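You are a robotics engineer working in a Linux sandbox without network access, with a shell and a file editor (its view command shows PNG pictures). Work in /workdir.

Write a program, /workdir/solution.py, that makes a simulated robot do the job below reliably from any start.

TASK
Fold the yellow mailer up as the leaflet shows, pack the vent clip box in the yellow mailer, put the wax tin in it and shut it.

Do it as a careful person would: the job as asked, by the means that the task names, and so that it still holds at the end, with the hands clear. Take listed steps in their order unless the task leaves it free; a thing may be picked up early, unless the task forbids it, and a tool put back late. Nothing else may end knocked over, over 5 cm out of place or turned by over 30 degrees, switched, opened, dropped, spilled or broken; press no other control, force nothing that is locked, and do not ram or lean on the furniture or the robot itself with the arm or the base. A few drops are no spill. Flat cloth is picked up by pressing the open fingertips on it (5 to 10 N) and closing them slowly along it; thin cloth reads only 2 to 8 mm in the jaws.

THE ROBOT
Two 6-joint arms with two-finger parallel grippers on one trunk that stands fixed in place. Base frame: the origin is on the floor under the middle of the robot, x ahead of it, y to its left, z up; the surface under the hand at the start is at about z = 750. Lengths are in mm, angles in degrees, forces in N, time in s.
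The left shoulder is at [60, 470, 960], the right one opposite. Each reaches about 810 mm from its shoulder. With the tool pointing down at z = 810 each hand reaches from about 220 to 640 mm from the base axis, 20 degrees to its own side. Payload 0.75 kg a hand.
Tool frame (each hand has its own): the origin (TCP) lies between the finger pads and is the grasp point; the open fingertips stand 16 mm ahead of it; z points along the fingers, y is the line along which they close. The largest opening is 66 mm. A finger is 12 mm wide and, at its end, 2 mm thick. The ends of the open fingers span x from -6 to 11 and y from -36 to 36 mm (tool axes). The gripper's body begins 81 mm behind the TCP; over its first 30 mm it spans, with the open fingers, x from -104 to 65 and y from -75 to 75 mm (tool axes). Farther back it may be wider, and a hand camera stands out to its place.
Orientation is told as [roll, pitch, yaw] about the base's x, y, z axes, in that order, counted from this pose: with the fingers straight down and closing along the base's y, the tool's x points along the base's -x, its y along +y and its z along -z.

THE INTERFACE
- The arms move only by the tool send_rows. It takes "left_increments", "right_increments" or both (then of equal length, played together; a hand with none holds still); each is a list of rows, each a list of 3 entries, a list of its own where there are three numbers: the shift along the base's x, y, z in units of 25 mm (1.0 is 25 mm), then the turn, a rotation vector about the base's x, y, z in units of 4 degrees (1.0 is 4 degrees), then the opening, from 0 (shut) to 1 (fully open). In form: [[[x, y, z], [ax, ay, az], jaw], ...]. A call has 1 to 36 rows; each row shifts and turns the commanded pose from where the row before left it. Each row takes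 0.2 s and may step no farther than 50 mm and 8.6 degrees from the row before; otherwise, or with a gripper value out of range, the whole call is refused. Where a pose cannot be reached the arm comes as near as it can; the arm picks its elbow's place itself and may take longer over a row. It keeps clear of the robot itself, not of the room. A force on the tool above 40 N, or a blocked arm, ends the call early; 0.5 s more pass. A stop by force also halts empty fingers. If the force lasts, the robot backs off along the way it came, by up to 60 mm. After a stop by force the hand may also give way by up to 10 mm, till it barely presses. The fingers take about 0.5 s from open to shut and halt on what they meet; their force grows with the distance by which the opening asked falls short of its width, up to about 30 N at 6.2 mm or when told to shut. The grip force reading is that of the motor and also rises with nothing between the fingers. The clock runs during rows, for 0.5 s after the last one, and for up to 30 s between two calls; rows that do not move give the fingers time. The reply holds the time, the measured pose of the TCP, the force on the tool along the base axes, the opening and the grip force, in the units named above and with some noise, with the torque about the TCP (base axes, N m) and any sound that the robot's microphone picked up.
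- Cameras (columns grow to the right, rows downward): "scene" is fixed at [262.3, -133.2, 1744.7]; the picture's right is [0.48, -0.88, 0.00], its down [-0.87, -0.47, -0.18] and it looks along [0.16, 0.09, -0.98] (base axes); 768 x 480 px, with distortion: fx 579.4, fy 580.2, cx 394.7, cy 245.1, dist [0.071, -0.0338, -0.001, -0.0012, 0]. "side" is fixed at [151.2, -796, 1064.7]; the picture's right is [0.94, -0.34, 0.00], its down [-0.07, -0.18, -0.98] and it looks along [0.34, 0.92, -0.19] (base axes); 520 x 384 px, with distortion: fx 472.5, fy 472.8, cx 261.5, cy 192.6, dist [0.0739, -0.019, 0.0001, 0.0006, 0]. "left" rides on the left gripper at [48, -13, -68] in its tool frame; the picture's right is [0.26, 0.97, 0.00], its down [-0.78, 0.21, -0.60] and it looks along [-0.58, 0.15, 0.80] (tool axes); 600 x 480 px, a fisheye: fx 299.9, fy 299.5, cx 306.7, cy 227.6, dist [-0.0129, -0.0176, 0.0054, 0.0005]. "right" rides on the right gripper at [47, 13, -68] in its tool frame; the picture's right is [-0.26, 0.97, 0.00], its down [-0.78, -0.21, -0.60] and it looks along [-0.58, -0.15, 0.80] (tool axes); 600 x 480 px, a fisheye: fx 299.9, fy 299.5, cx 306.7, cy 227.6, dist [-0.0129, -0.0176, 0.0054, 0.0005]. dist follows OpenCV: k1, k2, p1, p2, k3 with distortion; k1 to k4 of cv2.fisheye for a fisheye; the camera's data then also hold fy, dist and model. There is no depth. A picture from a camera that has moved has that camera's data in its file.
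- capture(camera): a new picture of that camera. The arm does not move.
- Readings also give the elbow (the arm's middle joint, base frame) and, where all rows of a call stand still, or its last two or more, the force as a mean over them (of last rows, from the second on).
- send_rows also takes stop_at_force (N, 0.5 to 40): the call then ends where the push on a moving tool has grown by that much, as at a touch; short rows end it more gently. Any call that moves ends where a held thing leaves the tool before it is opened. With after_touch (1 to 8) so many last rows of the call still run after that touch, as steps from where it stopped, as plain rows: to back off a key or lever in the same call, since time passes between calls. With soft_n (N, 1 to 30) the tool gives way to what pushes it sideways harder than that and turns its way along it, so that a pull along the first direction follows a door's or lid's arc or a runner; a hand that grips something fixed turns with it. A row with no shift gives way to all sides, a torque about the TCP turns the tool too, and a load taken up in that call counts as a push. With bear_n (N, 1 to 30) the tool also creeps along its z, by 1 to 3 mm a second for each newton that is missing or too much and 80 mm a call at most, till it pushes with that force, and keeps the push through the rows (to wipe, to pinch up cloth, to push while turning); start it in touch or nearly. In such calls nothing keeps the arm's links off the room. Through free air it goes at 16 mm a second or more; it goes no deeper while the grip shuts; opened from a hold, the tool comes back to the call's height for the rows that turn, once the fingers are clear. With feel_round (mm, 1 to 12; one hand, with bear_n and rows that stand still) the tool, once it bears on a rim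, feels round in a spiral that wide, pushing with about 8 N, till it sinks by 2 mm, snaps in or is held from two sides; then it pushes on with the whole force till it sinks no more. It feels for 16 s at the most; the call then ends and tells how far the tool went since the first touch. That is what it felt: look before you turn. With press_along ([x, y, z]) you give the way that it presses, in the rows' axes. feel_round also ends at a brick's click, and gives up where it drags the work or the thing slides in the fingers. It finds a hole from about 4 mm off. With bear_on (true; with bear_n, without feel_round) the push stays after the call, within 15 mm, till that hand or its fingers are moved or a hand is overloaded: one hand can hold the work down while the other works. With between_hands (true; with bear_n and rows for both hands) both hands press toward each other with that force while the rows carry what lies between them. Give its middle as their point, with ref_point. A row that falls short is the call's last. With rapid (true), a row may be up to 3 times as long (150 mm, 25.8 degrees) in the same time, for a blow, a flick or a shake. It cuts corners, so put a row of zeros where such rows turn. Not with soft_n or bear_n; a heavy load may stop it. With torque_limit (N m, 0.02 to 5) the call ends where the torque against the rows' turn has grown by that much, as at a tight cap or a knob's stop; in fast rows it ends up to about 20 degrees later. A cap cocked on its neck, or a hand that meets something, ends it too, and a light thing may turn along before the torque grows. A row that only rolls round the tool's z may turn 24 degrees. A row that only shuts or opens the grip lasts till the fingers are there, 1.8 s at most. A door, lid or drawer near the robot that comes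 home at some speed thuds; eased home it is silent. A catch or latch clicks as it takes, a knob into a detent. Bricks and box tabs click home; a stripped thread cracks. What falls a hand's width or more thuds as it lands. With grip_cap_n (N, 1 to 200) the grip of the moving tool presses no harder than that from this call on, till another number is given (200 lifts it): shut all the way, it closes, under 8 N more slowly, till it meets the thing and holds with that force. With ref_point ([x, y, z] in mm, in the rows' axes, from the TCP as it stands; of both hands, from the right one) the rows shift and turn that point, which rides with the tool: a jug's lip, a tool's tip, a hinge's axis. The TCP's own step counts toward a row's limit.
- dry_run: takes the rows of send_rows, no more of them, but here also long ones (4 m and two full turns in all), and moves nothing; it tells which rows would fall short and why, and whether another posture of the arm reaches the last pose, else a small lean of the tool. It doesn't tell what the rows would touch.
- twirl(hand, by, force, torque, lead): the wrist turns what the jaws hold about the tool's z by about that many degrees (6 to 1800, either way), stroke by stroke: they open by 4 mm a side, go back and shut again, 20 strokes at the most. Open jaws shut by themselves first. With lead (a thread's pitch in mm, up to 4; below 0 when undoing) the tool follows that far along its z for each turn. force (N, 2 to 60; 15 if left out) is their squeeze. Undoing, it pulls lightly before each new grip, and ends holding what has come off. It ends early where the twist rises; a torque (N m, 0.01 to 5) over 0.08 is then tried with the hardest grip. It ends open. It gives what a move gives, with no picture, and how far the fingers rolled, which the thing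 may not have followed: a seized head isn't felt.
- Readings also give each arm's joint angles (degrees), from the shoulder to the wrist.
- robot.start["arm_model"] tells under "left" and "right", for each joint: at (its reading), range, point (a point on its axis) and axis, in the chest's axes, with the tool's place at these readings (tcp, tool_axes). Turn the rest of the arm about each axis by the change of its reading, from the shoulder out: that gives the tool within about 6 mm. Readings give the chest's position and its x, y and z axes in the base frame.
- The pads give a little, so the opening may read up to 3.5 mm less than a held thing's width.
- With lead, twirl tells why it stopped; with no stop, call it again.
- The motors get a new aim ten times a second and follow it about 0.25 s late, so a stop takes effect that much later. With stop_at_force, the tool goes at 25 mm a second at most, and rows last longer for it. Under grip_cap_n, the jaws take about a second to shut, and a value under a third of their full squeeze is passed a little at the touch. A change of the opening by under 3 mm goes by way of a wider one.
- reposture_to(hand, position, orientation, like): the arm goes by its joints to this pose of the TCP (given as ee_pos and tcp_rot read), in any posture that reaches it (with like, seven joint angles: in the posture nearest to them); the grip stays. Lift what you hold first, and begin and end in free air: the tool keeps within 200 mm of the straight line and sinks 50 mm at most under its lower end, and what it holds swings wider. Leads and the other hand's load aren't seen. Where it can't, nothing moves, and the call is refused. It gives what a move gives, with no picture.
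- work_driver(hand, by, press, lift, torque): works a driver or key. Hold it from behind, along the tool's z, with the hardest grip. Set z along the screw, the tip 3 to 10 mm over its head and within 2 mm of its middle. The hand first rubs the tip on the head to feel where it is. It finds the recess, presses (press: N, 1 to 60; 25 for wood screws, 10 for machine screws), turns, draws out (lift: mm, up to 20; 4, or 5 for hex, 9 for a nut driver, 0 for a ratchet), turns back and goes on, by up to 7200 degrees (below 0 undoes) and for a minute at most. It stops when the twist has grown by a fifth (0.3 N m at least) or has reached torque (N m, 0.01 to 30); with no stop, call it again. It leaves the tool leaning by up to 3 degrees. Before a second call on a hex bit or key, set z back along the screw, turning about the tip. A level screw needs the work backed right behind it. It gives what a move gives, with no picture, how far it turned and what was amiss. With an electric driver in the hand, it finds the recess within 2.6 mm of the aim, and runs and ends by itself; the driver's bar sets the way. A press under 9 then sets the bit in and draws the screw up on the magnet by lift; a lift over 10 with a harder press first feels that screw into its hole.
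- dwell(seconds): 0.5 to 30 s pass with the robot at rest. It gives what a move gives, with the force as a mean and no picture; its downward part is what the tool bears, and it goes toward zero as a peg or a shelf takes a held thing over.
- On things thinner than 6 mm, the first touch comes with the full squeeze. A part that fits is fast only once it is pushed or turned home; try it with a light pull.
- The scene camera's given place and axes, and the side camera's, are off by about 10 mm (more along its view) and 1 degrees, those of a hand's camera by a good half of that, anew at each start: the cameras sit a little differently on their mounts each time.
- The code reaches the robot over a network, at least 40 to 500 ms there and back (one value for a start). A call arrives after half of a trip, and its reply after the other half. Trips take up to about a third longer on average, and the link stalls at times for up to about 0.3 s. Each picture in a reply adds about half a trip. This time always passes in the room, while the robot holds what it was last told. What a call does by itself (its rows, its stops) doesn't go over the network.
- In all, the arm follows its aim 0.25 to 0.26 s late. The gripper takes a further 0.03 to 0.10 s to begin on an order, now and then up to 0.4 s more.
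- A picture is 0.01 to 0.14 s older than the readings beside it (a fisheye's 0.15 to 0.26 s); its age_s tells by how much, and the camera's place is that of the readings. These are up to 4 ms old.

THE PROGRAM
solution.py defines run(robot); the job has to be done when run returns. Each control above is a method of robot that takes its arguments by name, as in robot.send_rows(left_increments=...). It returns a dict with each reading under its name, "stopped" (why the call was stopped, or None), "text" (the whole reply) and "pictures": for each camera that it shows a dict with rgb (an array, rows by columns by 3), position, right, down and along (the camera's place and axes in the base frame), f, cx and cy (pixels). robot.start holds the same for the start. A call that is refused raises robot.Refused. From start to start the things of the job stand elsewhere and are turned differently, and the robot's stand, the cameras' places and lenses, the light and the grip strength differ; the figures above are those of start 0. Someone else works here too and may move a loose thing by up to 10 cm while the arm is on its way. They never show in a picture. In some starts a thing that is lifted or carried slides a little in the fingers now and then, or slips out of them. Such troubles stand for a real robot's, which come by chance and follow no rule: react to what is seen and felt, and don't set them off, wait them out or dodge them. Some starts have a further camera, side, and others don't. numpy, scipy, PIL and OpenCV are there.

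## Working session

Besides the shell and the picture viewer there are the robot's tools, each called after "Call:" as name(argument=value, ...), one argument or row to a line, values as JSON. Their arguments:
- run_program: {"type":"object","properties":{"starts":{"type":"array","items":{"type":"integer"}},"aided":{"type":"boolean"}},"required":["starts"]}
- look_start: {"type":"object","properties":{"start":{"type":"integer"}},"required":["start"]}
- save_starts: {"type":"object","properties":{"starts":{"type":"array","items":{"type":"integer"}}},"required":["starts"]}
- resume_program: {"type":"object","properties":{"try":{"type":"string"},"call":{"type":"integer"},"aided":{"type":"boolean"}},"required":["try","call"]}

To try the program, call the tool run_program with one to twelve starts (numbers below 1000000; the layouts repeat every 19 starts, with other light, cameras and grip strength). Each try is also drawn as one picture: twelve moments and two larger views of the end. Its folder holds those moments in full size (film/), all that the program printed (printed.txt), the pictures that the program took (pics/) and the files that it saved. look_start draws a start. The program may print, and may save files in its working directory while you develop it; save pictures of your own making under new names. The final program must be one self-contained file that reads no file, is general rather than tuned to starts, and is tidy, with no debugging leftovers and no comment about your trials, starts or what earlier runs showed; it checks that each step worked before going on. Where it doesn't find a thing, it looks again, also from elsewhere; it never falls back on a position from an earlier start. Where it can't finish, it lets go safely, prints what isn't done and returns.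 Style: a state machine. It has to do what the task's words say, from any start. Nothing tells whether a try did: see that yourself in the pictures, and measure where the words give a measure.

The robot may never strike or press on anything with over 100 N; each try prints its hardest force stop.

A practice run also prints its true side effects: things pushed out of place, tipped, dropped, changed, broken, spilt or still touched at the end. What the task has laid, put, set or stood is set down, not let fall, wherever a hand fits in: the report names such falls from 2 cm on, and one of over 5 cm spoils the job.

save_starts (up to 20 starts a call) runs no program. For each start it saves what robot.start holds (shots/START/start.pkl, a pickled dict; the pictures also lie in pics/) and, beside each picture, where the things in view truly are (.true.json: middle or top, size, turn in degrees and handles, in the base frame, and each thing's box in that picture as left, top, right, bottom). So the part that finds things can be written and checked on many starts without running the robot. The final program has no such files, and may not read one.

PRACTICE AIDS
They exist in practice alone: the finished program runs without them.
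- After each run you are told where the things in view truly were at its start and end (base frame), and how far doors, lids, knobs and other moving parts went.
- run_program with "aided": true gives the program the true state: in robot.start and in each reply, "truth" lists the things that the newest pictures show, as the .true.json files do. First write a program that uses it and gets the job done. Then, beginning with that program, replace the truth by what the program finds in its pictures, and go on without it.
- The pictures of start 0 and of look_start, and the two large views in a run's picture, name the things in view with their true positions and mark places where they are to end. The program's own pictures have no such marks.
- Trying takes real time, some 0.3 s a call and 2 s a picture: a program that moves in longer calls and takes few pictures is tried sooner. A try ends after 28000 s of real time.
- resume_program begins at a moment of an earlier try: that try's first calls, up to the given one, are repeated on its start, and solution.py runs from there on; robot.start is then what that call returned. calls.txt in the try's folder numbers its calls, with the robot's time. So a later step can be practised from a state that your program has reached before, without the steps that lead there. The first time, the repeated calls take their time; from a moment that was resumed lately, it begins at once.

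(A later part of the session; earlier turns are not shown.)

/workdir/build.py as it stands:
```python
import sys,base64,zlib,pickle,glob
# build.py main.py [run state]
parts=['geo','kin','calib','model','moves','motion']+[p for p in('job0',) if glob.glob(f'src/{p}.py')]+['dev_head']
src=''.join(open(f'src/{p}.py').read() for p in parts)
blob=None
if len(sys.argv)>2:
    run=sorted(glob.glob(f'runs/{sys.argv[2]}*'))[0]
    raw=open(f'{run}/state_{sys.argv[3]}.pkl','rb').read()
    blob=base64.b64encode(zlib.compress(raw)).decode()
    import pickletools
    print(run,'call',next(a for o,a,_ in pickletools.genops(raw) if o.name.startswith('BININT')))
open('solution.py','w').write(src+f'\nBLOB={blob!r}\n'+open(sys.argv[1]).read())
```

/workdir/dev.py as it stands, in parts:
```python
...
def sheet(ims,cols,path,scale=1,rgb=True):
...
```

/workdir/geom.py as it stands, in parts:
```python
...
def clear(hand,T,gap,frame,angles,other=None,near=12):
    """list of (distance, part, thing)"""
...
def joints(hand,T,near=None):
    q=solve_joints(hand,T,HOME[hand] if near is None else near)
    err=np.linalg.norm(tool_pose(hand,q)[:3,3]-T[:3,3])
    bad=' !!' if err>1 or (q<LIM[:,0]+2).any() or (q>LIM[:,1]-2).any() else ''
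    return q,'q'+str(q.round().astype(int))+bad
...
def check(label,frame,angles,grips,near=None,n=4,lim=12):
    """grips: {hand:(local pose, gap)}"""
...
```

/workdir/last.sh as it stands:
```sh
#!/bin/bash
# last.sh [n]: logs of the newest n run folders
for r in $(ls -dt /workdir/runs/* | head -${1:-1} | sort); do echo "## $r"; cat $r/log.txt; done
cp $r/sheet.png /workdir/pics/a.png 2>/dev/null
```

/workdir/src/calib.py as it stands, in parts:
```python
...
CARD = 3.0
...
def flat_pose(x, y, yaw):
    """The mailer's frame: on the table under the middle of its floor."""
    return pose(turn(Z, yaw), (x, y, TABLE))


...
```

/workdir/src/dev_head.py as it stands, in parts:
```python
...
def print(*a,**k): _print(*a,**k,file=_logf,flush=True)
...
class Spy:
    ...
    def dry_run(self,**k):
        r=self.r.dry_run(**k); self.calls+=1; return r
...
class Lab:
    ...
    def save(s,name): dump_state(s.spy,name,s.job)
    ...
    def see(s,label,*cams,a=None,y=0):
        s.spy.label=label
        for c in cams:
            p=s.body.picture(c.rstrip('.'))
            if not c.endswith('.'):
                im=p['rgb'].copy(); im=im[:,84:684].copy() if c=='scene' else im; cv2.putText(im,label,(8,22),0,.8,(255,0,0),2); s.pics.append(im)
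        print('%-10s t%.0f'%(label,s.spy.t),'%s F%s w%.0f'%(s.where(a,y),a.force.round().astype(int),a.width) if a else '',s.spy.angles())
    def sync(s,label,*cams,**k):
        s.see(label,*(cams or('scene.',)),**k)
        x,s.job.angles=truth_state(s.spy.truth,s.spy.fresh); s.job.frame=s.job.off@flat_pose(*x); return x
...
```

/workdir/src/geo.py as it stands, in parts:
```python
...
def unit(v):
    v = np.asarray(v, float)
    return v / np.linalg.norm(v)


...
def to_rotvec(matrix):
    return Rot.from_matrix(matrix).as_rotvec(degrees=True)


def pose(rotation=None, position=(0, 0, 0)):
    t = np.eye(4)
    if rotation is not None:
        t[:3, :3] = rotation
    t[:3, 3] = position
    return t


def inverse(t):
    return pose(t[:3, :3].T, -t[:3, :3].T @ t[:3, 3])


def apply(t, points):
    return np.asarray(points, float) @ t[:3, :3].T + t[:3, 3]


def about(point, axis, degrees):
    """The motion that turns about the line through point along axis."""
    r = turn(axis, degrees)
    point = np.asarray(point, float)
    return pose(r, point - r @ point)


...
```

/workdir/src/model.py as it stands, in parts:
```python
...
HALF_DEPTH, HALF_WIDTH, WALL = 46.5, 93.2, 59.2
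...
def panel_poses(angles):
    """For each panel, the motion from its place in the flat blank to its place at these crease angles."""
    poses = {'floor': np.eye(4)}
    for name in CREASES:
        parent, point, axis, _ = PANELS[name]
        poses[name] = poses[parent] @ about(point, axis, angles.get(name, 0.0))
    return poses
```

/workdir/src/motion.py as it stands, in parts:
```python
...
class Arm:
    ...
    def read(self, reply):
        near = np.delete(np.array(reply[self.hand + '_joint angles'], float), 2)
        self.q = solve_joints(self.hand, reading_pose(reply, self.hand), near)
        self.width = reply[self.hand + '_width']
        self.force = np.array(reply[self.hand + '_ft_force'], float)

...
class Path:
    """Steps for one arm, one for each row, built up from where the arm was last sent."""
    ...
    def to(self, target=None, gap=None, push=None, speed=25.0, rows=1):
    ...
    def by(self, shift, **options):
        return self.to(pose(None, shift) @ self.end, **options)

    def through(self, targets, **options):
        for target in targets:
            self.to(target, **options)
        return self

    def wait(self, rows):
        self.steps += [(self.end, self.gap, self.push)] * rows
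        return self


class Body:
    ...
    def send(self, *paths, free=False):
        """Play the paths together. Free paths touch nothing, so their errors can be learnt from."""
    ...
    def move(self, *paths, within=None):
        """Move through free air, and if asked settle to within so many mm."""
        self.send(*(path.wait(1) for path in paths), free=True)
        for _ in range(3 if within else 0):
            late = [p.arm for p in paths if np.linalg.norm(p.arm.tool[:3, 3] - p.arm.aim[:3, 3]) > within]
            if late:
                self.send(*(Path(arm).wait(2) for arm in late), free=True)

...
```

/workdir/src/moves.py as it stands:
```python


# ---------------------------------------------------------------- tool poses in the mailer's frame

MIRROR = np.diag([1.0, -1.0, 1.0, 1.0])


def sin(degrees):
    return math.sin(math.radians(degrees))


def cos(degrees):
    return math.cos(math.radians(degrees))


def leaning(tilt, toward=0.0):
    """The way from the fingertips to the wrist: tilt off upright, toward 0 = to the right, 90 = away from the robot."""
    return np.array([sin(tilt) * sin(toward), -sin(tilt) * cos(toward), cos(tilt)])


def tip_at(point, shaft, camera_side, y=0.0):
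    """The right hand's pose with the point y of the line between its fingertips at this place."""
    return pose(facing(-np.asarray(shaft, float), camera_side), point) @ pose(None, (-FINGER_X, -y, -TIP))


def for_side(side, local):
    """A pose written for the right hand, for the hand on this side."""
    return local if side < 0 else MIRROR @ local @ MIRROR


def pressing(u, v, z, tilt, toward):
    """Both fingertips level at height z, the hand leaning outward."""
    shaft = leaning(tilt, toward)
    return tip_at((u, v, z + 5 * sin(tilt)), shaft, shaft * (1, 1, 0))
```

```bash
cd /workdir; cat geom.py d1.py exp11.py exp10.py; cat src/calib.py
```

```text
# offline clearance checker
exec(open('/workdir/dev.py').read())
for _p in ('calib','model','moves'): exec(open(f'/workdir/src/{_p}.py').read())
from scipy.spatial import ConvexHull
def boxpts(x,y,z): return np.array([(a,b,c) for a in x for b in y for c in z],float)
def gripper_parts(hand,gap):
    s=SIDE[hand]; P={}
    for sd,n in((1,'f+'),(-1,'f-')):
        P[n]=np.r_[finger_section(gap,sd,0),finger_section(gap,sd,70)]
        b=finger_section(gap,sd,70); c=b.copy(); c[:,2]=-81; P[n+'b']=np.r_[b,c]
    P['rail']=np.r_[boxpts((-22,22),(-75,75),(-81,-102)),boxpts((-38,38),(-25,25),(-81,-102))]; P['motor']=boxpts((-26,26),(-28,28),(-100,-150))
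    P['cube']=boxpts((42,65),(-13*s-11,-13*s+11),(-65,-92))
    P['d405']=boxpts((-104,-58),(-22,22),(-85,-128))
    P['mount']=boxpts((-70,0),(-14,14),(-105,-140))
    P['wrist']=boxpts((-25,25),(-25,25),(-150,-225))
    return P
_H={}
def hulls(hand,gap):
    k=(hand,round(gap))
    if k not in _H: _H[k]={n:(p,np.unique(ConvexHull(p).equations.round(5),axis=0),surf(p)) for n,p in gripper_parts(hand,gap).items()}
    return _H[k]
def surf(p):
    h=ConvexHull(p); o=[p]
    for a,b,c in h.simplices:
        for i,j in((a,b),(b,c),(a,c)):
            n=int(np.linalg.norm(p[i]-p[j])/6)+2; o.append(np.linspace(p[i],p[j],n))
    return np.unique(np.concatenate(o).round(2),axis=0)
def _samples(poly):
    lo,hi=poly.min(0),poly.max(0)
    g=np.array([(a,b) for a in np.arange(lo[0],hi[0],2.0) for b in np.arange(lo[1],hi[1],2.0) if cv2.pointPolygonTest(poly.astype(np.float32),(float(a),float(b)),False)>=0])
    e=np.concatenate([np.linspace(a,b,int(np.linalg.norm(b-a))+2) for a,b in zip(poly,np.roll(poly,-1,0))])
    g=np.r_[g,e]; return np.c_[g,np.full(len(g),1.5)]
SAMP={n:_samples(v[3]) for n,v in PANELS.items()}
def sdist(eq,pts): return (pts@eq[:,:3].T+eq[:,3]).max(1)
def clear(hand,T,gap,frame,angles,other=None,near=12):
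    """list of (distance, part, thing)"""
    out=[]; H=hulls(hand,gap); PP=panel_poses(angles); Ti=inverse(T)
    for n,S in SAMP.items():
        q=apply(Ti@frame@PP[n],S)
        for k,(p,eq,_) in H.items():
            m=((q>p.min(0)-near-2)&(q<p.max(0)+near+2)).all(1)
            if m.any():
                d=sdist(eq,q[m]); i=d.argmin(); out.append((d[i]-1.5,k,n+str(S[m][i,:2].round().astype(int))))
    for k,(p,eq,sf) in H.items():
        w=apply(T,sf)
        out.append((np.maximum(w[:,2]-750,250-w[:,0]).min(),k,'table'))
        out.append((np.maximum(np.maximum(w[:,2]-838,w[:,0]-170),772-w[:,2]).min(),k,'stand'))
        if other:
            oh,oT,og=other; q=apply(inverse(oT),w)
            for k2,(p2,eq2,_) in hulls(oh,og).items(): out.append((sdist(eq2,q).min(),k,'other '+k2))
    return sorted(o for o in out if o[0]<near)
def fmt(o,n=4): return '; '.join('%s-%s %.0f'%(k,t,d) for d,k,t in o[:n])
HOME={'left':np.array([60.5,16,66,0,98,60.]),'right':np.array([60.5,16,66,0,98,60.])}
LIM=np.array([(-175,175),(-104,70),(2,178),(-175,175),(-105,126),(-175,175)])
def joints(hand,T,near=None):
    q=solve_joints(hand,T,HOME[hand] if near is None else near)
    err=np.linalg.norm(tool_pose(hand,q)[:3,3]-T[:3,3])
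    bad=' !!' if err>1 or (q<LIM[:,0]+2).any() or (q>LIM[:,1]-2).any() else ''
    return q,'q'+str(q.round().astype(int))+bad
def tipT(frame,p,along,cam,y=0): return frame@pose(facing(along,cam),p)@pose(None,(-FINGER_X,-y,-TIP))
def draw(frame,angles,grips,S=1.5,label=''):
    ims=[]
    for ax,(o1,o2),(w,h) in ((((0,-1,0),(-1,0,0)),(260,220),(520,400)),(((0,-1,0),(0,0,-1)),(260,290),(520,320)),(((1,0,0),(0,0,-1)),(220,290),(440,320))):
        im=np.full((int(400*S*.75),int(w*S*.75),3),255,np.uint8); A=np.array(ax,float).T
        f=lambda p:(((p-frame[:3,3])@A+(o1,o2))*S*.75).astype(np.int32)
        for b in (boxpts((250,640),(-300,300),(720,750)),boxpts((0,170),(-300,300),(772,838))):
            cv2.polylines(im,[cv2.convexHull(f(b))],True,(150,150,150),1)
        PP=panel_poses(angles)
        for n,v in PANELS.items(): cv2.polylines(im,[f(apply(frame@PP[n],np.c_[v[3],np.full(len(v[3]),1.5)]))],True,(200,150,0),2,cv2.LINE_AA)
        for hand,T,gap in grips:
            for k,p in gripper_parts(hand,gap).items(): cv2.polylines(im,[cv2.convexHull(f(apply(T,p)))],True,(255,0,0) if hand=='right' else (0,0,255),1,cv2.LINE_AA)
        cv2.putText(im,label,(5,15),0,.5,(0,0,0),1); ims.append(im)
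    return np.hstack(ims)
def load_shots(run):
    S=pickle.load(open(sorted(glob.glob(f'/workdir/runs/{run}*'))[0]+'/shots.pkl','rb'))
    for s in S: s['pic']['rgb']=cv2.imdecode(s['pic']['rgb'],1)
    return S
def shot_camera(s):
    c=s['camera']
    return s['scene'] if c=='scene' else camera_pose(s['pic']) if c=='side' else s['arms'][c][0]@s['arms'][c][2]

def check(label,frame,angles,grips,near=None,n=4,lim=12):
    """grips: {hand:(local pose, gap)}"""
    near=near if near is not None else {}
    W={h:(frame@T,g) for h,(T,g) in grips.items()}
    for k,(h,(T,g)) in enumerate(W.items()):
        o=[(oh,)+W[oh] for oh in W if oh!=h]
        near[h],txt=joints(h,T,near.get(h))
        print('%-9s %s %s | %s'%(label,h[0],txt,fmt(clear(h,T,g,frame,angles,o[0] if o and k==0 else None,lim),n)))
    return draw(frame,angles,[(h,T,g) for h,(T,g) in W.items()],label=label)
exec(open('geom.py').read())
F=flat_pose(340,0,0); ims=[]; N={}
def lifter(u,z,lean,v=-35,side=8): return tip_at((u,v,z),(-math.tan(math.radians(lean)),-math.tan(math.radians(side)),1),-Y,33)
H2=for_side(1,pressing(15,-45,3,40,10))
def arc(t,r,off=2): return (-46.5-r*cos(t)-off*sin(t),1.5+r*sin(t)-off*cos(t))
for lab,t,(u,z),lean in (('down',0,(-110,-8),15),('in',0,(-98,-8),15),('20',20,(-94,12),20),('45',45,arc(45,48),25),('80',80,arc(80,46),20)):
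    ims.append(check(lab,F,{'front':t},{'right':(lifter(u,z,lean,side=20 if t>10 else 8),66),'left':(H2,50)},N))
H1=for_side(1,pressing(78,-25,3,35,30))
for lab,b in (('B0',0),('B30',30),('B65',65)):
    Fb=F@about((46.5,0,0),Y,b); u,z=arc(48,25); p=apply(about((46.5,0,0),Y,b),(u,0,z))
    ims.append(check(lab,Fb,{'front':48,'back':b},{'right':(inverse(Fb)@F@lifter(p[0],p[2],35-b/4,side=20),66),'left':(inverse(Fb)@F@H1,45)},N))
sheet([ims[i] for i in(1,4,7)],1,'pics/a.png')
def sinus(t): return math.sin(math.radians(t))
def cosin(t): return math.cos(math.radians(t))
def main(lab,body,L,R):
    tip=lab.tip
    def hold(arm,u,v,z): return tip((u,arm.side*v,z),(0,-arm.side*.6,-1),(0,arm.side,0))
    for k in range(2):
        x=lab.sync('look')
        body.move(*(Path(a).to(hold(a,30,110,80)).to(hold(a,30,110,15)) for a in(L,R)),within=1.5)
        body.send(*(Path(a).to(hold(a,30,110,2),push=(0,0,-4),speed=4).wait(1) for a in(L,R)))
        lab.see('press','left','right','side',a=L); lab.see('press',a=R)
        f0=lab.job.frame; f1=lab.job.off@flat_pose(345,0,0)
        body.send(*(Path(a).through([between(f0,f1,t)@inverse(f0)@a.aim for t in np.linspace(0,1,12)[1:]],speed=8).wait(1) for a in(L,R)))
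        lab.see('dragged','scene',a=L)
        body.move(*(Path(a).by((0,0,20),push=(0,0,0),speed=5) for a in(L,R)))
    lab.sync('placed','scene'); lab.save('placed')
def main(lab,body,L,R):
    tip=lab.tip
    U=22
    a2=((-0.2,1.0,-1),(-1,0,0))
    def arc(a,r=50,off=5): 
        a=math.radians(a); return tip((U,-92-r*math.cos(a)-off*math.sin(a),2+r*math.sin(a)-off*math.cos(a)),*a2)
    for a,hold in((137,0),(137,0),(137,5),(137,15),(137,30),(137,60)):
        body.send(Path(R).to(tip((U,-140,40),*a2),speed=14).through([arc(b,50) for b in np.r_[np.arange(70,a,10),a]],speed=10))
        while hold: lab.spy.dwell(seconds=min(30,hold)); hold-=min(30,hold)
        lab.see('at %d %d'%(a,hold),'right',a=R)
        body.move(Path(R).through([arc(b,50) for b in np.arange(a,55,-16)],speed=16).to(tip((U,-150,40),*a2),speed=16))
        lab.see('free','right')
    for k in range(2):
        lab.spy.dwell(seconds=30); lab.see('later','right')


# ---------------------------------------------------------------- the flat blank and the fingers in pictures

TABLE = 750.0
CARD = 3.0
NOMINAL_MOUNT = {hand: pose(np.array([[0.2588 * s, -0.7765, -0.5745], [0.9659, 0.2081 * s, 0.1539 * s],
                                      [0, -0.5948, 0.8039]]), (47.3, -12.5 * s, -68.4))
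                 for hand, s in SIDE.items()}
# Half of the blank's outline (u away from the robot, v to the left), from the middle of its floor.
HALF_OUTLINE = np.array([
    (-95, 0), (-96.5, 5.5), (-100, 8.8), (-105.1, 10), (-105.1, 90), (-103, 91), (-103, 107.5), (-87.7, 132),
    (-54, 132), (-50.5, 128.7), (-47.7, 132), (-47.7, 152.4), (-44, 152.4), (-41, 216.2), (41, 216.2),
    (44, 152.4), (47.7, 152.4), (47.7, 132), (50.5, 128.7), (54, 132), (87.7, 132), (103, 107.5), (104, 90),
    (109.4, 82), (112.3, 93.6), (118.9, 105.1), (134, 121.5), (146.8, 132), (171.7, 132), (188.9, 82), (195.4, 82),
    (195.4, 76.7), (234, 76.7), (242, 74.6), (247.4, 69), (249.4, 61), (249.4, 0)])


def nudge(x):
    """A small motion from a shift (mm) and a rotation vector (degrees)."""
    return pose(from_rotvec(x[3:6]), x[:3])


def flat_pose(x, y, yaw):
    """The mailer's frame: on the table under the middle of its floor."""
    return pose(turn(Z, yaw), (x, y, TABLE))


def outline_samples():
    """Points on the blank's upper outline, with their outward directions."""
    points, normals = [], []
    for a, b in zip(HALF_OUTLINE[:-1], HALF_OUTLINE[1:]):
        length = np.linalg.norm(b - a)
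        if length >= 12:
            d = (b - a) / length
            for t in np.linspace(3, length - 3, max(2, int(length / 4))):
                for s in (1, -1):
                    points.append((a[0] + d[0] * t, s * (a[1] + d[1] * t), CARD))
                    normals.append((-d[1], s * d[0], 0))
    return np.array(points), np.array(normals)


def yellow_mask(rgb):
    rgb = cv2.GaussianBlur(rgb.astype(np.float32), (0, 0), 0.8)
    r, g, b = rgb[..., 0], rgb[..., 1], rgb[..., 2]
    return ((np.minimum(r, g) - b) > 0.38 * (np.maximum(r, g) + 10)) & (r > 0.9 * g) & (g > 0.6 * r)


def top_view(picture, camera, image, box, height, cell):
    """An image laid onto a level plane; rows run along the base's x, columns along its y."""
    xs, ys = np.arange(box[0], box[1], cell), np.arange(box[2], box[3], cell)
    grid = np.stack(list(np.meshgrid(xs, ys, indexing='ij')) + [np.full((len(xs), len(ys)), height)], -1)
    pixels = Lens(picture).project(apply(inverse(camera), grid)).astype(np.float32)
    return cv2.remap(image, pixels[..., 0], pixels[..., 1], cv2.INTER_LINEAR)


def search_blank(picture, camera):
    """The flat blank's rough place (x, y, yaw) and how well it matches (0 to 1)."""
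    cell, box = 4.0, (-50, 800, -600, 600)
    seen = top_view(picture, camera, yellow_mask(picture['rgb']).astype(np.float32), box, TABLE + CARD, cell)
    outline = np.r_[HALF_OUTLINE, HALF_OUTLINE[::-1] * (1, -1)]
    best = (-1.0, None)
    for yaw in range(-60, 61, 2):
        shape = np.zeros((150, 150), np.float32)
        corners = (outline @ turn(Z, yaw)[:2, :2].T / cell + 75)[:, ::-1]
        cv2.fillPoly(shape, [np.round(corners * 8).astype(np.int32)], 1.0, shift=3)
        rim = cv2.dilate(shape, np.ones((9, 9), np.uint8)) - shape
        _, score, _, at = cv2.minMaxLoc(cv2.matchTemplate(seen, (shape - rim) / shape.sum(), cv2.TM_CCORR))
        if score > best[0]:
            best = (score, np.array([box[0] + (at[1] + 75) * cell, box[2] + (at[0] + 75) * cell, yaw]))
    return best[1], best[0]


def edge_normals(lens, to_camera, points, tangents, outwards):
    """Pixels of edge points and the edges' normals there, pointing outward."""
    p = lens.project(apply(to_camera, points))
    t = lens.project(apply(to_camera, points + 0.5 * tangents)) - p
    o = lens.project(apply(to_camera, points + 0.5 * outwards)) - p
    n = np.stack([t[:, 1], -t[:, 0]], 1) / np.maximum(np.linalg.norm(t, axis=1, keepdims=True), 1e-9)
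    return p, n * np.where((n * o).sum(1) < 0, -1.0, 1.0)[:, None]


def profiles(image, p, n, reach):
    """The image along each normal, in half pixels, from reach + 5 pixels inside to as far outside."""
    at = (p[:, None] + n[:, None] * np.arange(-reach - 5, reach + 5.01, 0.5)[None, :, None]).astype(np.float32)
    return cv2.remap(image, at[..., 0], at[..., 1], cv2.INTER_LINEAR)


def strongest_step(drop, allowed, reach, least):
    """Where along each profile the allowed drop is greatest (pixels), and whether it is a clear one."""
    rows = np.arange(len(drop))
    k = np.clip((drop * allowed).argmax(1), 1, drop.shape[1] - 2)
    a, b, c = drop[rows, k - 1], drop[rows, k], drop[rows, k + 1]
    good = (b > least) & allowed[rows, k] & (b >= a) & (b >= c)
    return k / 2 - reach + 0.25 * (a - c) / np.minimum(a - 2 * b + c, -1e-3), good


def edge_errors(lens, to_camera, points, pixels, normals):
    return ((lens.project(apply(to_camera, points)) - pixels) * normals).sum(1)


def fit_blank(picture, camera):
    """Refine a camera's pose in the flat blank's frame. Gives it with the edge points that fit."""
    lens = Lens(picture)
    points, outwards = outline_samples()
    rgb = cv2.GaussianBlur(picture['rgb'].astype(np.float32), (0, 0), 0.7)
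    chroma, value = rgb[..., 1] - rgb[..., 2], rgb.max(2)
    edges = None
    for reach in (30, 20, 12, 6, 3, 3):
        p, n = edge_normals(lens, inverse(camera), points, np.cross(outwards, Z), outwards)
        c, v = profiles(chroma, p, n, reach), profiles(value, p, n, reach)
        purity = c / (v + 10)
        allowed = (purity[:, 4:-16] > 0.4) & (purity[:, 18:-2] < 0.33) & (v[:, 20:] > 60)
        offset, good = strongest_step(c[:, 8:-12] - c[:, 12:-8], allowed, reach, 10)
        if good.sum() < 30:
            return camera, None
        edges = (points[good], (p + n * offset[:, None])[good], n[good])
        damping = 0.15 if reach > 6 else 0.02
        fit = least_squares(lambda x: np.r_[edge_errors(lens, inverse(camera @ nudge(x)), *edges), x * damping],
                            np.zeros(6), loss='soft_l1' if reach > 6 else 'cauchy', f_scale=max(0.5, reach / 8))
        camera = camera @ nudge(fit.x)
    close = np.abs(edge_errors(lens, inverse(camera), *edges)) < 1.0
    return camera, tuple(part[close] for part in edges) if close.sum() >= 60 else None


FINGER_X = 3.5      # the middle of a fingertip along the tool's x


def finger_section(gap, side, back):
    """The four corners of a finger, so many mm back from its tip."""
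    x0, x1 = FINGER_X - 4.95 - 0.344 * back, FINGER_X + 4.95 + 0.21 * back
    y0, y1 = gap / 2 - 0.13 + 0.091 * back, gap / 2 + 1.46 + 0.407 * back
    return np.array([(x, side * y, TIP - back) for x, y in ((x0, y0), (x1, y0), (x1, y1), (x0, y1))])


def finger_outline(gap, eye):
    """Points, tangents and outward directions on both fingers' outlines as seen from eye."""
    samples = []
    for side in (1, -1):
        corners = np.r_[finger_section(gap, side, 0), finger_section(gap, side, 32)]
        for i, j in [(k, (k + 1) % 4) for k in range(4)] + [(k, k + 4) for k in range(4)]:
            a, b = corners[i], corners[j]
            beside = (corners - eye) @ unit(np.cross(a - eye, b - eye))
            length = np.linalg.norm(b - a)
            if length > 5 and (beside.min() > -1e-3 or beside.max() < 1e-3):
                for t in np.linspace(1.5 / length, 1 - 1.5 / length, 8 if length < 15 else 14):
                    point = a + (b - a) * t
                    samples.append((point, (b - a) / length, unit(point - corners.mean(0))))
    return [np.array(part) for part in zip(*samples)]


def fit_fingers(shots, mount):
    """A hand camera's pose on its hand, from the open fingers in its (picture, gap) shots."""
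    lens = Lens(shots[0][0])
    values = [cv2.GaussianBlur(p['rgb'][..., :2].astype(np.float32).mean(2), (0, 0), 0.7) for p, _ in shots]
    x = np.zeros(6)
    for reach in (30, 30, 20, 12, 6, 3, 3):
        found = []
        for value, (_, gap) in zip(values, shots):
            camera = mount @ nudge(x)
            points, tangents, outwards = finger_outline(gap, camera[:3, 3])
            p, n = edge_normals(lens, inverse(camera), points, tangents, outwards)
            v = profiles(value, p, n, reach)
            allowed = (v[:, :-20] < 62) & (v[:, 2:-18] < 62)
            offset, good = strongest_step(v[:, 12:-8] - v[:, 8:-12], allowed, reach, 12)
            found.append((points[good], (p + n * offset[:, None])[good], n[good]))
        edges = [np.concatenate(part) for part in zip(*found)]
        weights = np.array([0.1, 0.1, 0.1, 3, 3, 3])
        x = least_squares(lambda x: np.r_[edge_errors(lens, inverse(mount @ nudge(x)), *edges), x * weights], x,
                          loss='soft_l1' if reach > 6 else 'cauchy', f_scale=max(0.5, reach / 10)).x
    close = np.abs(edge_errors(lens, inverse(mount @ nudge(x)), *edges)) < 1.0
    return mount @ nudge(x), close.sum() / (len(shots) * len(points))


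def solve_calibration(views, mounts, place):
    """Joint offsets, hand camera mounts and the blank's place from views of (hand, joints, camera in blank)."""
    def unpack(x):
        parts = {}
        for k, hand in enumerate(HANDS):
            own = x[3 + 12 * k:15 + 12 * k]
            parts[hand] = (own[:6], about((0, 0, TIP), unit(own[9:] + 1e-9), np.linalg.norm(own[9:]))
                           @ pose(None, own[6:9]) @ mounts[hand])
        return flat_pose(*x[:3]), parts

    def errors(x):
        frame, parts = unpack(x)
        out = []
        for hand, q, seen in views:
            bias, mount = parts[hand]
            read, true = tool_pose(hand, q + bias), frame @ seen @ inverse(mount)
            out.append(np.r_[(true[:3, 3] - read[:3, 3]) / 1.0, to_rotvec(true[:3, :3] @ read[:3, :3].T) / 0.3])
        return np.array(out)

    spread = np.r_[50, 50, 10, np.tile([0.8, 0.7, 1.0, 2, 2, 2, 0.2, 0.2, 0.2, 0.5, 0.5, 0.5], 2)]
    first = np.r_[place, np.zeros(24)]
    x = least_squares(lambda x: np.r_[errors(x).ravel(), (x - first) / spread], first, loss='soft_l1', f_scale=2).x
    return unpack(x) + (errors(x),)
```

View /workdir/start0/pics/000_scene.png

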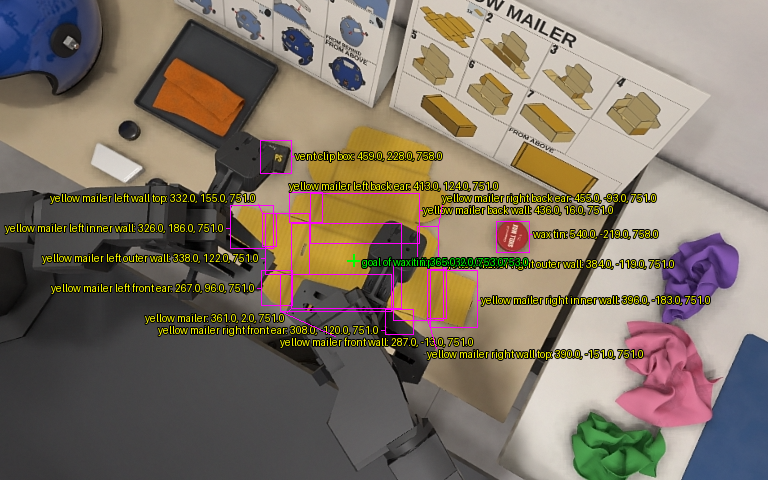

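```bash
cd /workdir; cat > d2.py <<'E'
exec(open('geom.py').read())
F=flat_pose(345,0,0)
def minclear(hand,T,gap,ang,skip=(),other=None):
    o=[x for x in clear(hand,T,gap,F,ang,other,25) if not any(x[1] in k and x[2].startswith(t) for k,t in skip)]
    return o[0] if o else (25,'','')
for cam in (1,-1):
  for al in (20,30,40):
    for r,v in ((48,-78),(45,-85)):
        loc=tip_at((46.5+r,v,1.5),(sin(al),-cos(al),0),(cam*cos(al),cam*sin(al),0))
        near=None; out=[]
        for th,gap in ((25,40),(60,3),(100,3),(140,3)):
            ang={'front':84,'back':th}
            T=F@panel_poses(ang)['back']@loc
            near,txt=joints('right',T,near)
            c=minclear('right',T,gap,ang,[(('f+','f-','f+b','f-b'),t) for t in('back','right back ear','right wing','lid')])
            out.append('%s %.0f %s-%s'%(txt,c[0],c[1],c[2][:12]))
        print(cam,al,r,v,' | '.join(out))
E
python3 d2.py
```

```text
1 20 48 -78 q[ 23  64  79  89  80 104] -42 rail-table | q[26 50 96 93 67 67] -25 d405-table | q[ 31  42 115 115  59  12] -21 d405-table | q[ 38  46 125 142  70 -46] -27 d405-table
1 20 45 -85 q[ 23  63  81  89  81 103] -44 rail-table | q[25 50 97 93 68 65] -28 d405-table | q[ 30  42 115 114  59  11] -23 d405-table | q[ 37  47 125 141  71 -46] -29 d405-table
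1 30 48 -78 q[ 23  66  69  78  84 114] -35 rail-table | q[27 48 92 80 64 78] -5 d405-table | q[ 34  36 116 111  46  19] 1 cube-right wing[  | q[ 43  41 129 156  62 -50] -12 d405-table
1 30 45 -85 q[ 23  65  70  78  85 112] -36 rail-table | q[26 48 93 80 64 77] -7 d405-table | q[ 33  36 116 111  47  18] 0 d405-table | q[ 42  42 129 154  63 -50] -14 d405-table
1 40 48 -78 q[ 24  70  55  70  91 123] !! -28 rail-table | q[28 48 86 67 64 90] 0 cube-right wing[  | q[ 37  32 115 101  34  31] 1 cube-right wing[  | q[ 50  37 130 171  53 -55] -4 f-b-right front 
1 40 45 -85 q[ 24  69  58  69  91 121] !! -29 rail-table | q[27 47 87 67 64 89] 0 cube-right wing[  | q[ 36  32 116 102  35  30] 1 cube-right wing[  | q[ 48  37 131 170  54 -55] -3 f-b-right front 
-1 20 48 -78 q[ 23  64  77  89  80 -74] -40 rail-table | q[  26   50   96   93   67 -112] 14 cube-right inner[ | q[  32   41  115  115   58 -167] 8 cube-right inner[ | q[  39   45  126  143   70 -226] !! -15 rail-table
-1 20 45 -85 q[ 23  63  79  88  81 -75] -41 rail-table | q[  25   50   97   92   68 -113] 12 cube-right inner[ | q[  31   41  116  114   59 -168] 6 cube-right inner[ | q[  38   46  126  142   71 -226] !! -17 rail-table
-1 30 48 -78 q[ 24  67  66  78  85 -65] -32 rail-table | q[  27   48   91   80   64 -101] 10 rail-right wing[  | q[  34   35  116  111   45 -160] 10 rail-right wing[  | q[  45   41  129  157   62 -230] !! -4 rail-table
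-1 30 45 -85 q[ 23  66  68  78  85 -66] -34 rail-table | q[  26   48   92   80   64 -102] 15 rail-right wing[  | q[  33   35  116  110   46 -161] 15 rail-right wing[  | q[  43   41  130  156   63 -230] !! -6 rail-table
-1 40 48 -78 q[ 24  71  52  70  91 -56] !! -26 rail-table | q[ 28  48  85  67  64 -88] 5 rail-right wing[  | q[  37   31  114  100   33 -147] 5 rail-right wing[  | q[  51   37  130  173   52 -235] !! -5 f+-right front 
-1 40 45 -85 q[ 24  70  55  70  91 -57] !! -27 rail-table | q[ 28  47  86  67  64 -90] 8 rail-right wing[  | q[  37   31  115  101   34 -149] 8 rail-right wing[  | q[  50   37  131  171   53 -235] !! -5 f+-right front 
```

```bash
cd /workdir; cat > d3.py <<'E'
exec(open('geom.py').read())
F=flat_pose(342,0,0); ims=[]; N={}
def lifter(u,z,lean,v=-45,side=8): return tip_at((u,v,z),(-math.tan(math.radians(lean)),-math.tan(math.radians(side)),1),-Y,33)
def arc(t,r,off=2): return (-46.5-r*cos(t)-off*sin(t),1.5+r*sin(t)-off*cos(t))
H2=for_side(1,pressing(5,-72,3,25,0))
for lab,t,(u,z),lean in (('down',0,(-110,-9),7),('in',0,(-101,-9),14),('20',20,(-94,12),20),('45',45,arc(45,48),25),('80',80,arc(80,46),20)):
    ims.append(check(lab,F,{'front':t},{'right':(lifter(u,z,lean,side=15 if t>10 else 0),66),'left':(H2,50)},N,n=3))
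for tilt,tow,u0,gap in((30,35,88,25),(35,45,90,25)):
  H1=for_side(1,pressing(u0,-68,3,tilt,tow))
  for lab,b in (('B0',0),('B65',65),('B85',85)):
    Fb=F@about((46.5,0,0),Y,b); u,z=arc(55,30); p=apply(about((46.5,0,0),Y,b),(u,0,z))
    ims.append(check(lab,Fb,{'front':55,'back':b},{'right':(inverse(Fb)@F@lifter(p[0],p[2],30-b/4,side=20),66),'left':(inverse(Fb)@F@H1,gap)},N,n=4))
sheet([ims[i] for i in(7,10)],1,'pics/a.png')
E
python3 d3.py
```

```text
down      r q[ 67  39  91  -9  47 -17] | f--floor[-44 -49] -2; f--table -1; f--front[-46 -37] 0
down      l q[ 47  35 103  37  29 -73] | f+-floor[30 77] -0; f--floor[-20  77] -0; f+-table 3
in        r q[ 69  38  93 -19  45  -8] | f+-front[-105  -50] -2; rail-stand 3; f--floor[-40 -53] 3
in        l q[ 47  35 103  37  29 -73] | f+-floor[30 77] -0; f--floor[-20  77] -0; f+-table 3
20        r q[ 69  30 108 -31  25   3] | f+-front[-105  -52] -4; rail-stand 4; f+-table 10
20        l q[ 47  35 103  37  29 -73] | f+-floor[30 77] -0; f--floor[-20  77] -0; f+-table 3
45        r q[ 70  27 108 -39  28   9] | f+-front[-105  -41] -3
45        l q[ 47  35 103  37  29 -73] | f+-floor[30 77] -0; f--floor[-20  77] -0; f+-table 3
80        r q[ 64  27 103 -23  30 -11] | f+-front[-91 -46] -0
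80        l q[ 47  35 103  37  29 -73] | f+-floor[30 77] -0; f--floor[-20  77] -0; f+-table 3
B0        r q[ 69  28 111 -59  23  26] | f+-front[-105  -38] 0
B0        l q[  36   53   68   34   64 -105] | f--back[78 80] -0; f+-back[100  64] 0; f+-lid[106  64] 1; f+-table 3
B65       r q[ 51  27  89   3  40 -43] | f+-front[-75 -50] -1
B65       l q[  36   53   68   34   64 -105] | f--back[80 78] 0; f+-back[100  64] 0; f+-lid[106  64] 3; f+-table 3
B85       r q[ 46  33  78  10  49 -51] | f+-front[-75 -50] -1
B85       l q[  36   53   68   34   64 -105] | rail-left front ear[-73 132] -11; d405-front[-105   64] -6; f+-back[100  64] 1; f--back[80 78] 1
B0        r q[ 69  28 111 -59  23  26] | f+-front[-105  -38] 0
B0        l q[  35   58   58   36   74 -113] | f+-back[102  62] -0; f--back[84 80] -0; f+-lid[106  61] 1; f+-table 3
B65       r q[ 51  27  89   3  40 -43] | f+-front[-75 -50] -1
B65       l q[  35   58   58   36   74 -113] | f+-back[100  62] 0; f--back[82 80] 0; f+-lid[106  60] 2; f+-table 3
B85       r q[ 46  33  78  10  49 -51] | f+-front[-75 -50] -1
B85       l q[  35   58   58   36   74 -113] | d405-front[-105   82] -6; d405-left front ear[-102   90] -2; f+-back[98 64] 1; f--back[82 80] 1
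```

```bash
cd /workdir; cat >> src/moves.py <<'E'


def slanted(back, out):
    """The way from the fingertips to the wrist, leaning by these angles toward the robot and outward."""
    return unit((-math.tan(math.radians(back)), -math.tan(math.radians(out)), 1))


def on_front(angle, r, v, off=2.0):
    """A point r up the front wall and off outside its middle plane."""
    return np.array([-HALF_DEPTH - r * cos(angle) - off * sin(angle), v, CARD / 2 + r * sin(angle) - off * cos(angle)])


def lifted(local, height):
    return pose(None, (0, 0, height)) @ local
E
cat > exp12.py <<'E'
def lifter(p,back,out): return tip_at(p,slanted(back,out),-Y,33)
def main(lab,body,L,R):
    job=lab.job; lab.sync('start'); F=job.frame
    H=for_side(1,pressing(0,-72,2,25,0))
    body.move(*(Path(a).by((0,0,60)) for a in(L,R)))
    body.move(Path(L).to(F@lifted(H,60),gap=50).to(F@lifted(H,12)),Path(R).to(F@lifter((-109,-45,70),13,0)).to(F@lifter((-109,-45,20),13,0)),within=1.5)
    for u,z,b in((-109,-8,13),(-120,-8,13),(-130,-8,13),(-130,-8,25)):
        a=R.aim; t=F@lifter((u,-45,z),b,0)
        r=lab.spy.dry_run(right_increments=[[((t-a)[:3,3]/25).tolist(),(to_rotvec(t[:3,:3]@a[:3,:3].T)/4).tolist(),1.0]]); print(u,z,b,r['text'][:300])
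    body.send(Path(L).to(F@H,push=(0,0,-8),speed=5).wait(1))
    body.move(Path(R).to(F@lifter((-109,-45,3),13,0),speed=6).to(F@lifter((-107,-45,-7),13,0),speed=4))
    lab.see('down','right','side',a=R,y=33)
    body.send(Path(R).to(F@lifter((-100,-45,-7),14,0),speed=2).wait(1))
    lab.see('in','right',a=R,y=33)
    body.send(Path(R).to(F@lifter((-97,-45,2),16,0),speed=3).to(F@lifter((-93,-45,12),19,5),speed=3).wait(1))
    lab.see('20','right','side',a=R,y=33)
    body.send(Path(R).through([lifter_ for lifter_ in (F@lifter(on_front(t,46,-45),b,o) for t,b,o in((30,22,10),(45,25,12),(60,22,15),(75,20,15)))],speed=5).wait(1))
    lab.see('75','right','side',a=R,y=33)
    body.move(Path(R).to(F@lifter((-100,-45,40),25,15),speed=8))
    lab.sync('free','right','side','scene',a=R,y=33); lab.save('b1')
E
python3 build.py exp12.py 017 placed
```

```text
runs/017_start14 call 48
```

Call:
resume_program(
  try="017_start14",
  call=48,
  aided=true,
)

```text
start 14: the program ran to its end; ended at 123 s after 26 calls; force stops 0; side effects: mailer is still touched; picture: runs/018_start14/film.png
truly, at the start (base frame, mm): yellow mailer middle [370.0, 50.0, 751.0], turned -90.0 degrees; vent clip box middle [470.0, 282.0, 758.0], turned 16.0 degrees; yellow mailer inside top [374.0, 50.0, 753.0], turned -90.0 degrees; wax tin middle [354.0, -222.0, 758.0], turned -72.0 degrees; yellow mailer left inner wall middle [370.0, 238.0, 751.0], turned to -0.0 degrees (shut 90.0, open 0.0); yellow mailer left wall top middle [370.0, 206.0, 751.0], turned to -0.0 degrees (shut 90.0, open 0.0); yellow mailer left outer wall middle [370.0, 173.0, 751.0], turned to -0.0 degrees (shut 90.0, open 0.0); yellow mailer left front ear middle [296.0, 160.0, 751.0],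 turned to -0.0 degrees (shut 90.0, open 0.0); yellow mailer left back ear middle [445.0, 160.0, 751.0], turned to 0.0 degrees (shut 90.0, open 0.0); yellow mailer right front ear middle [296.0, -60.0, 751.0], turned to -0.0 degrees (shut 90.0, open 0.0); yellow mailer right outer wall middle [370.0, -73.0, 751.0], turned to -0.0 degrees (shut 90.0, open 0.0); yellow mailer right wall top middle [370.0, -106.0, 751.0], turned to -0.0 degrees (shut 90.0, open 0.0); pivot cap middle [315.0, 415.0, 756.0], turned -90.0 degrees; yellow mailer right inner wall middle [370.0, -138.0, 751.0], turned to -0.0 degrees (shut 90.0, open 0.0); yellow mailer front wall middle [294.0, 50.0, 751.0], turned to 0.0 degrees (shut 90.0, open 0.0); yellow mailer left lid wing middle [520.0, 153.0, 751.0], turned to 0.0 degrees (shut 90.0, open 0.0)
truly, at the end (base frame, mm): yellow mailer middle [370.0, 2.0, 751.0], turned -83.0 degrees; vent clip box middle [470.0, 282.0, 758.0], turned 16.0 degrees; yellow mailer inside top [373.0, 3.0, 753.0], turned -83.0 degrees; wax tin middle [353.0, -245.0, 758.0], turned -63.0 degrees; yellow mailer left outer wall middle [354.0, 124.0, 752.0], turned to 0.3 degrees (shut 90.0, open 0.0); yellow mailer front wall middle [294.0, -8.0, 753.0], turned to 3.7 degrees (shut 90.0, open 0.0); yellow mailer left wall top middle [350.0, 157.0, 752.0], turned to 0.2 degrees (shut 90.0, open 0.0); yellow mailer left front ear middle [282.0, 102.0, 753.0], turned to 0.5 degrees (shut 90.0, open 0.0); yellow mailer left back ear middle [429.0, 121.0, 752.0], turned to 0.3 degrees (shut 90.0, open 0.0); yellow mailer right front ear middle [310.0, -117.0, 753.0], turned to -0.1 degrees (shut 90.0, open 0.0); yellow mailer left inner wall middle [345.0, 188.0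, 752.0], turned to 0.0 degrees (shut 90.0, open 0.0); yellow mailer back wall middle [445.0, 12.0, 752.0], turned to 0.5 degrees (shut 90.0, open 0.0); yellow mailer right outer wall middle [385.0, -120.0, 752.0], turned to 0.0 degrees (shut 90.0, open 0.0); yellow mailer left lid wing middle [505.0, 124.0, 752.0], turned to 0.8 degrees (shut 90.0, open 0.0); yellow mailer lid middle [519.0, 21.0, 752.0], turned to -0.7 degrees (shut 90.0, open 0.0); yellow mailer right wall top middle [389.0, -152.0, 752.0], turned to 0.1 degrees (shut 90.0, open 0.0)
truly, parts that move: yellow mailer left inner wall turns from 90 (shut) to 0 (open) degrees: -0 at the start, -0 to -0 on the way, 0 at the end; yellow mailer left wall top turns from 90 (shut) to 0 (open) degrees: -0 at the start, -0 to 0.2 on the way, 0.2 at the end; yellow mailer left outer wall turns from 90 (shut) to 0 (open) degrees: -0 at the start, -0 to 9.5 on the way, 0.3 at the end; yellow mailer left front ear turns from 90 (shut) to 0 (open) degrees: -0 at the start, -0 to 6.1 on the way, 0.5 at the end; yellow mailer left back ear turns from 90 (shut) to 0 (open) degrees: 0 at the start, -0.1 to 8.6 on the way, 0.3 at the end; yellow mailer right front ear turns from 90 (shut) to 0 (open) degrees: -0 at the start, -0.1 to -0 on the way, -0.1 at the end; yellow mailer right outer wall turns from 90 (shut) to 0 (open) degrees: -0 at the start, -0.6 to 0.2 on the way, 0 at the end; yellow mailer right wall top turns from 90 (shut) to 0 (open) degrees: -0 at the start, -0 to 0.1 on the way, 0.1 at the end
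```

```bash
cd /workdir; ./last.sh
```

```text
## /workdir/runs/018_start14
start      t0  M[348.7   2.6   0.2] t0 
-109 -8 13 every row is in reach
-120 -8 13 every row is in reach
-130 -8 13 every row is in reach
-130 -8 25 right hand would fall short: row 1 (row 1: the arm would meet the robot's body; short by 10.0 mm and 3.0 degrees; no clear posture reaches the last pose from here; it does with the tool turned by [1.0, 15.0, 1.0] degrees about the base axes)
down       t106 [-106.9  -45.4   -7.7] F[-3 -6  4] w66 M[349.5   1.3   0.2] t0 
in         t109 [-102.6  -42.7   -7. ] F[ -6 -11   2] w66 M[349.7   1.3   0.2] t0 
20         t113 [-99.6 -42.9   7.5] F[ 1 10 -8] w66 M[351.6   0.7   0.9] t1 F 9
75         t117 [-75.3 -47.5  35.2] F[-10 -12   0] w66 M[370.    2.9   7.5] t9 F 18 B 2 LFE 6 LBE 9 LO 10 LW 5
free       t121 [-100.4  -42.4   41.1] F[ 2  7 -5] w66 M[369.5   2.1   7.4] t0 F 4
== state b1 call 74
```

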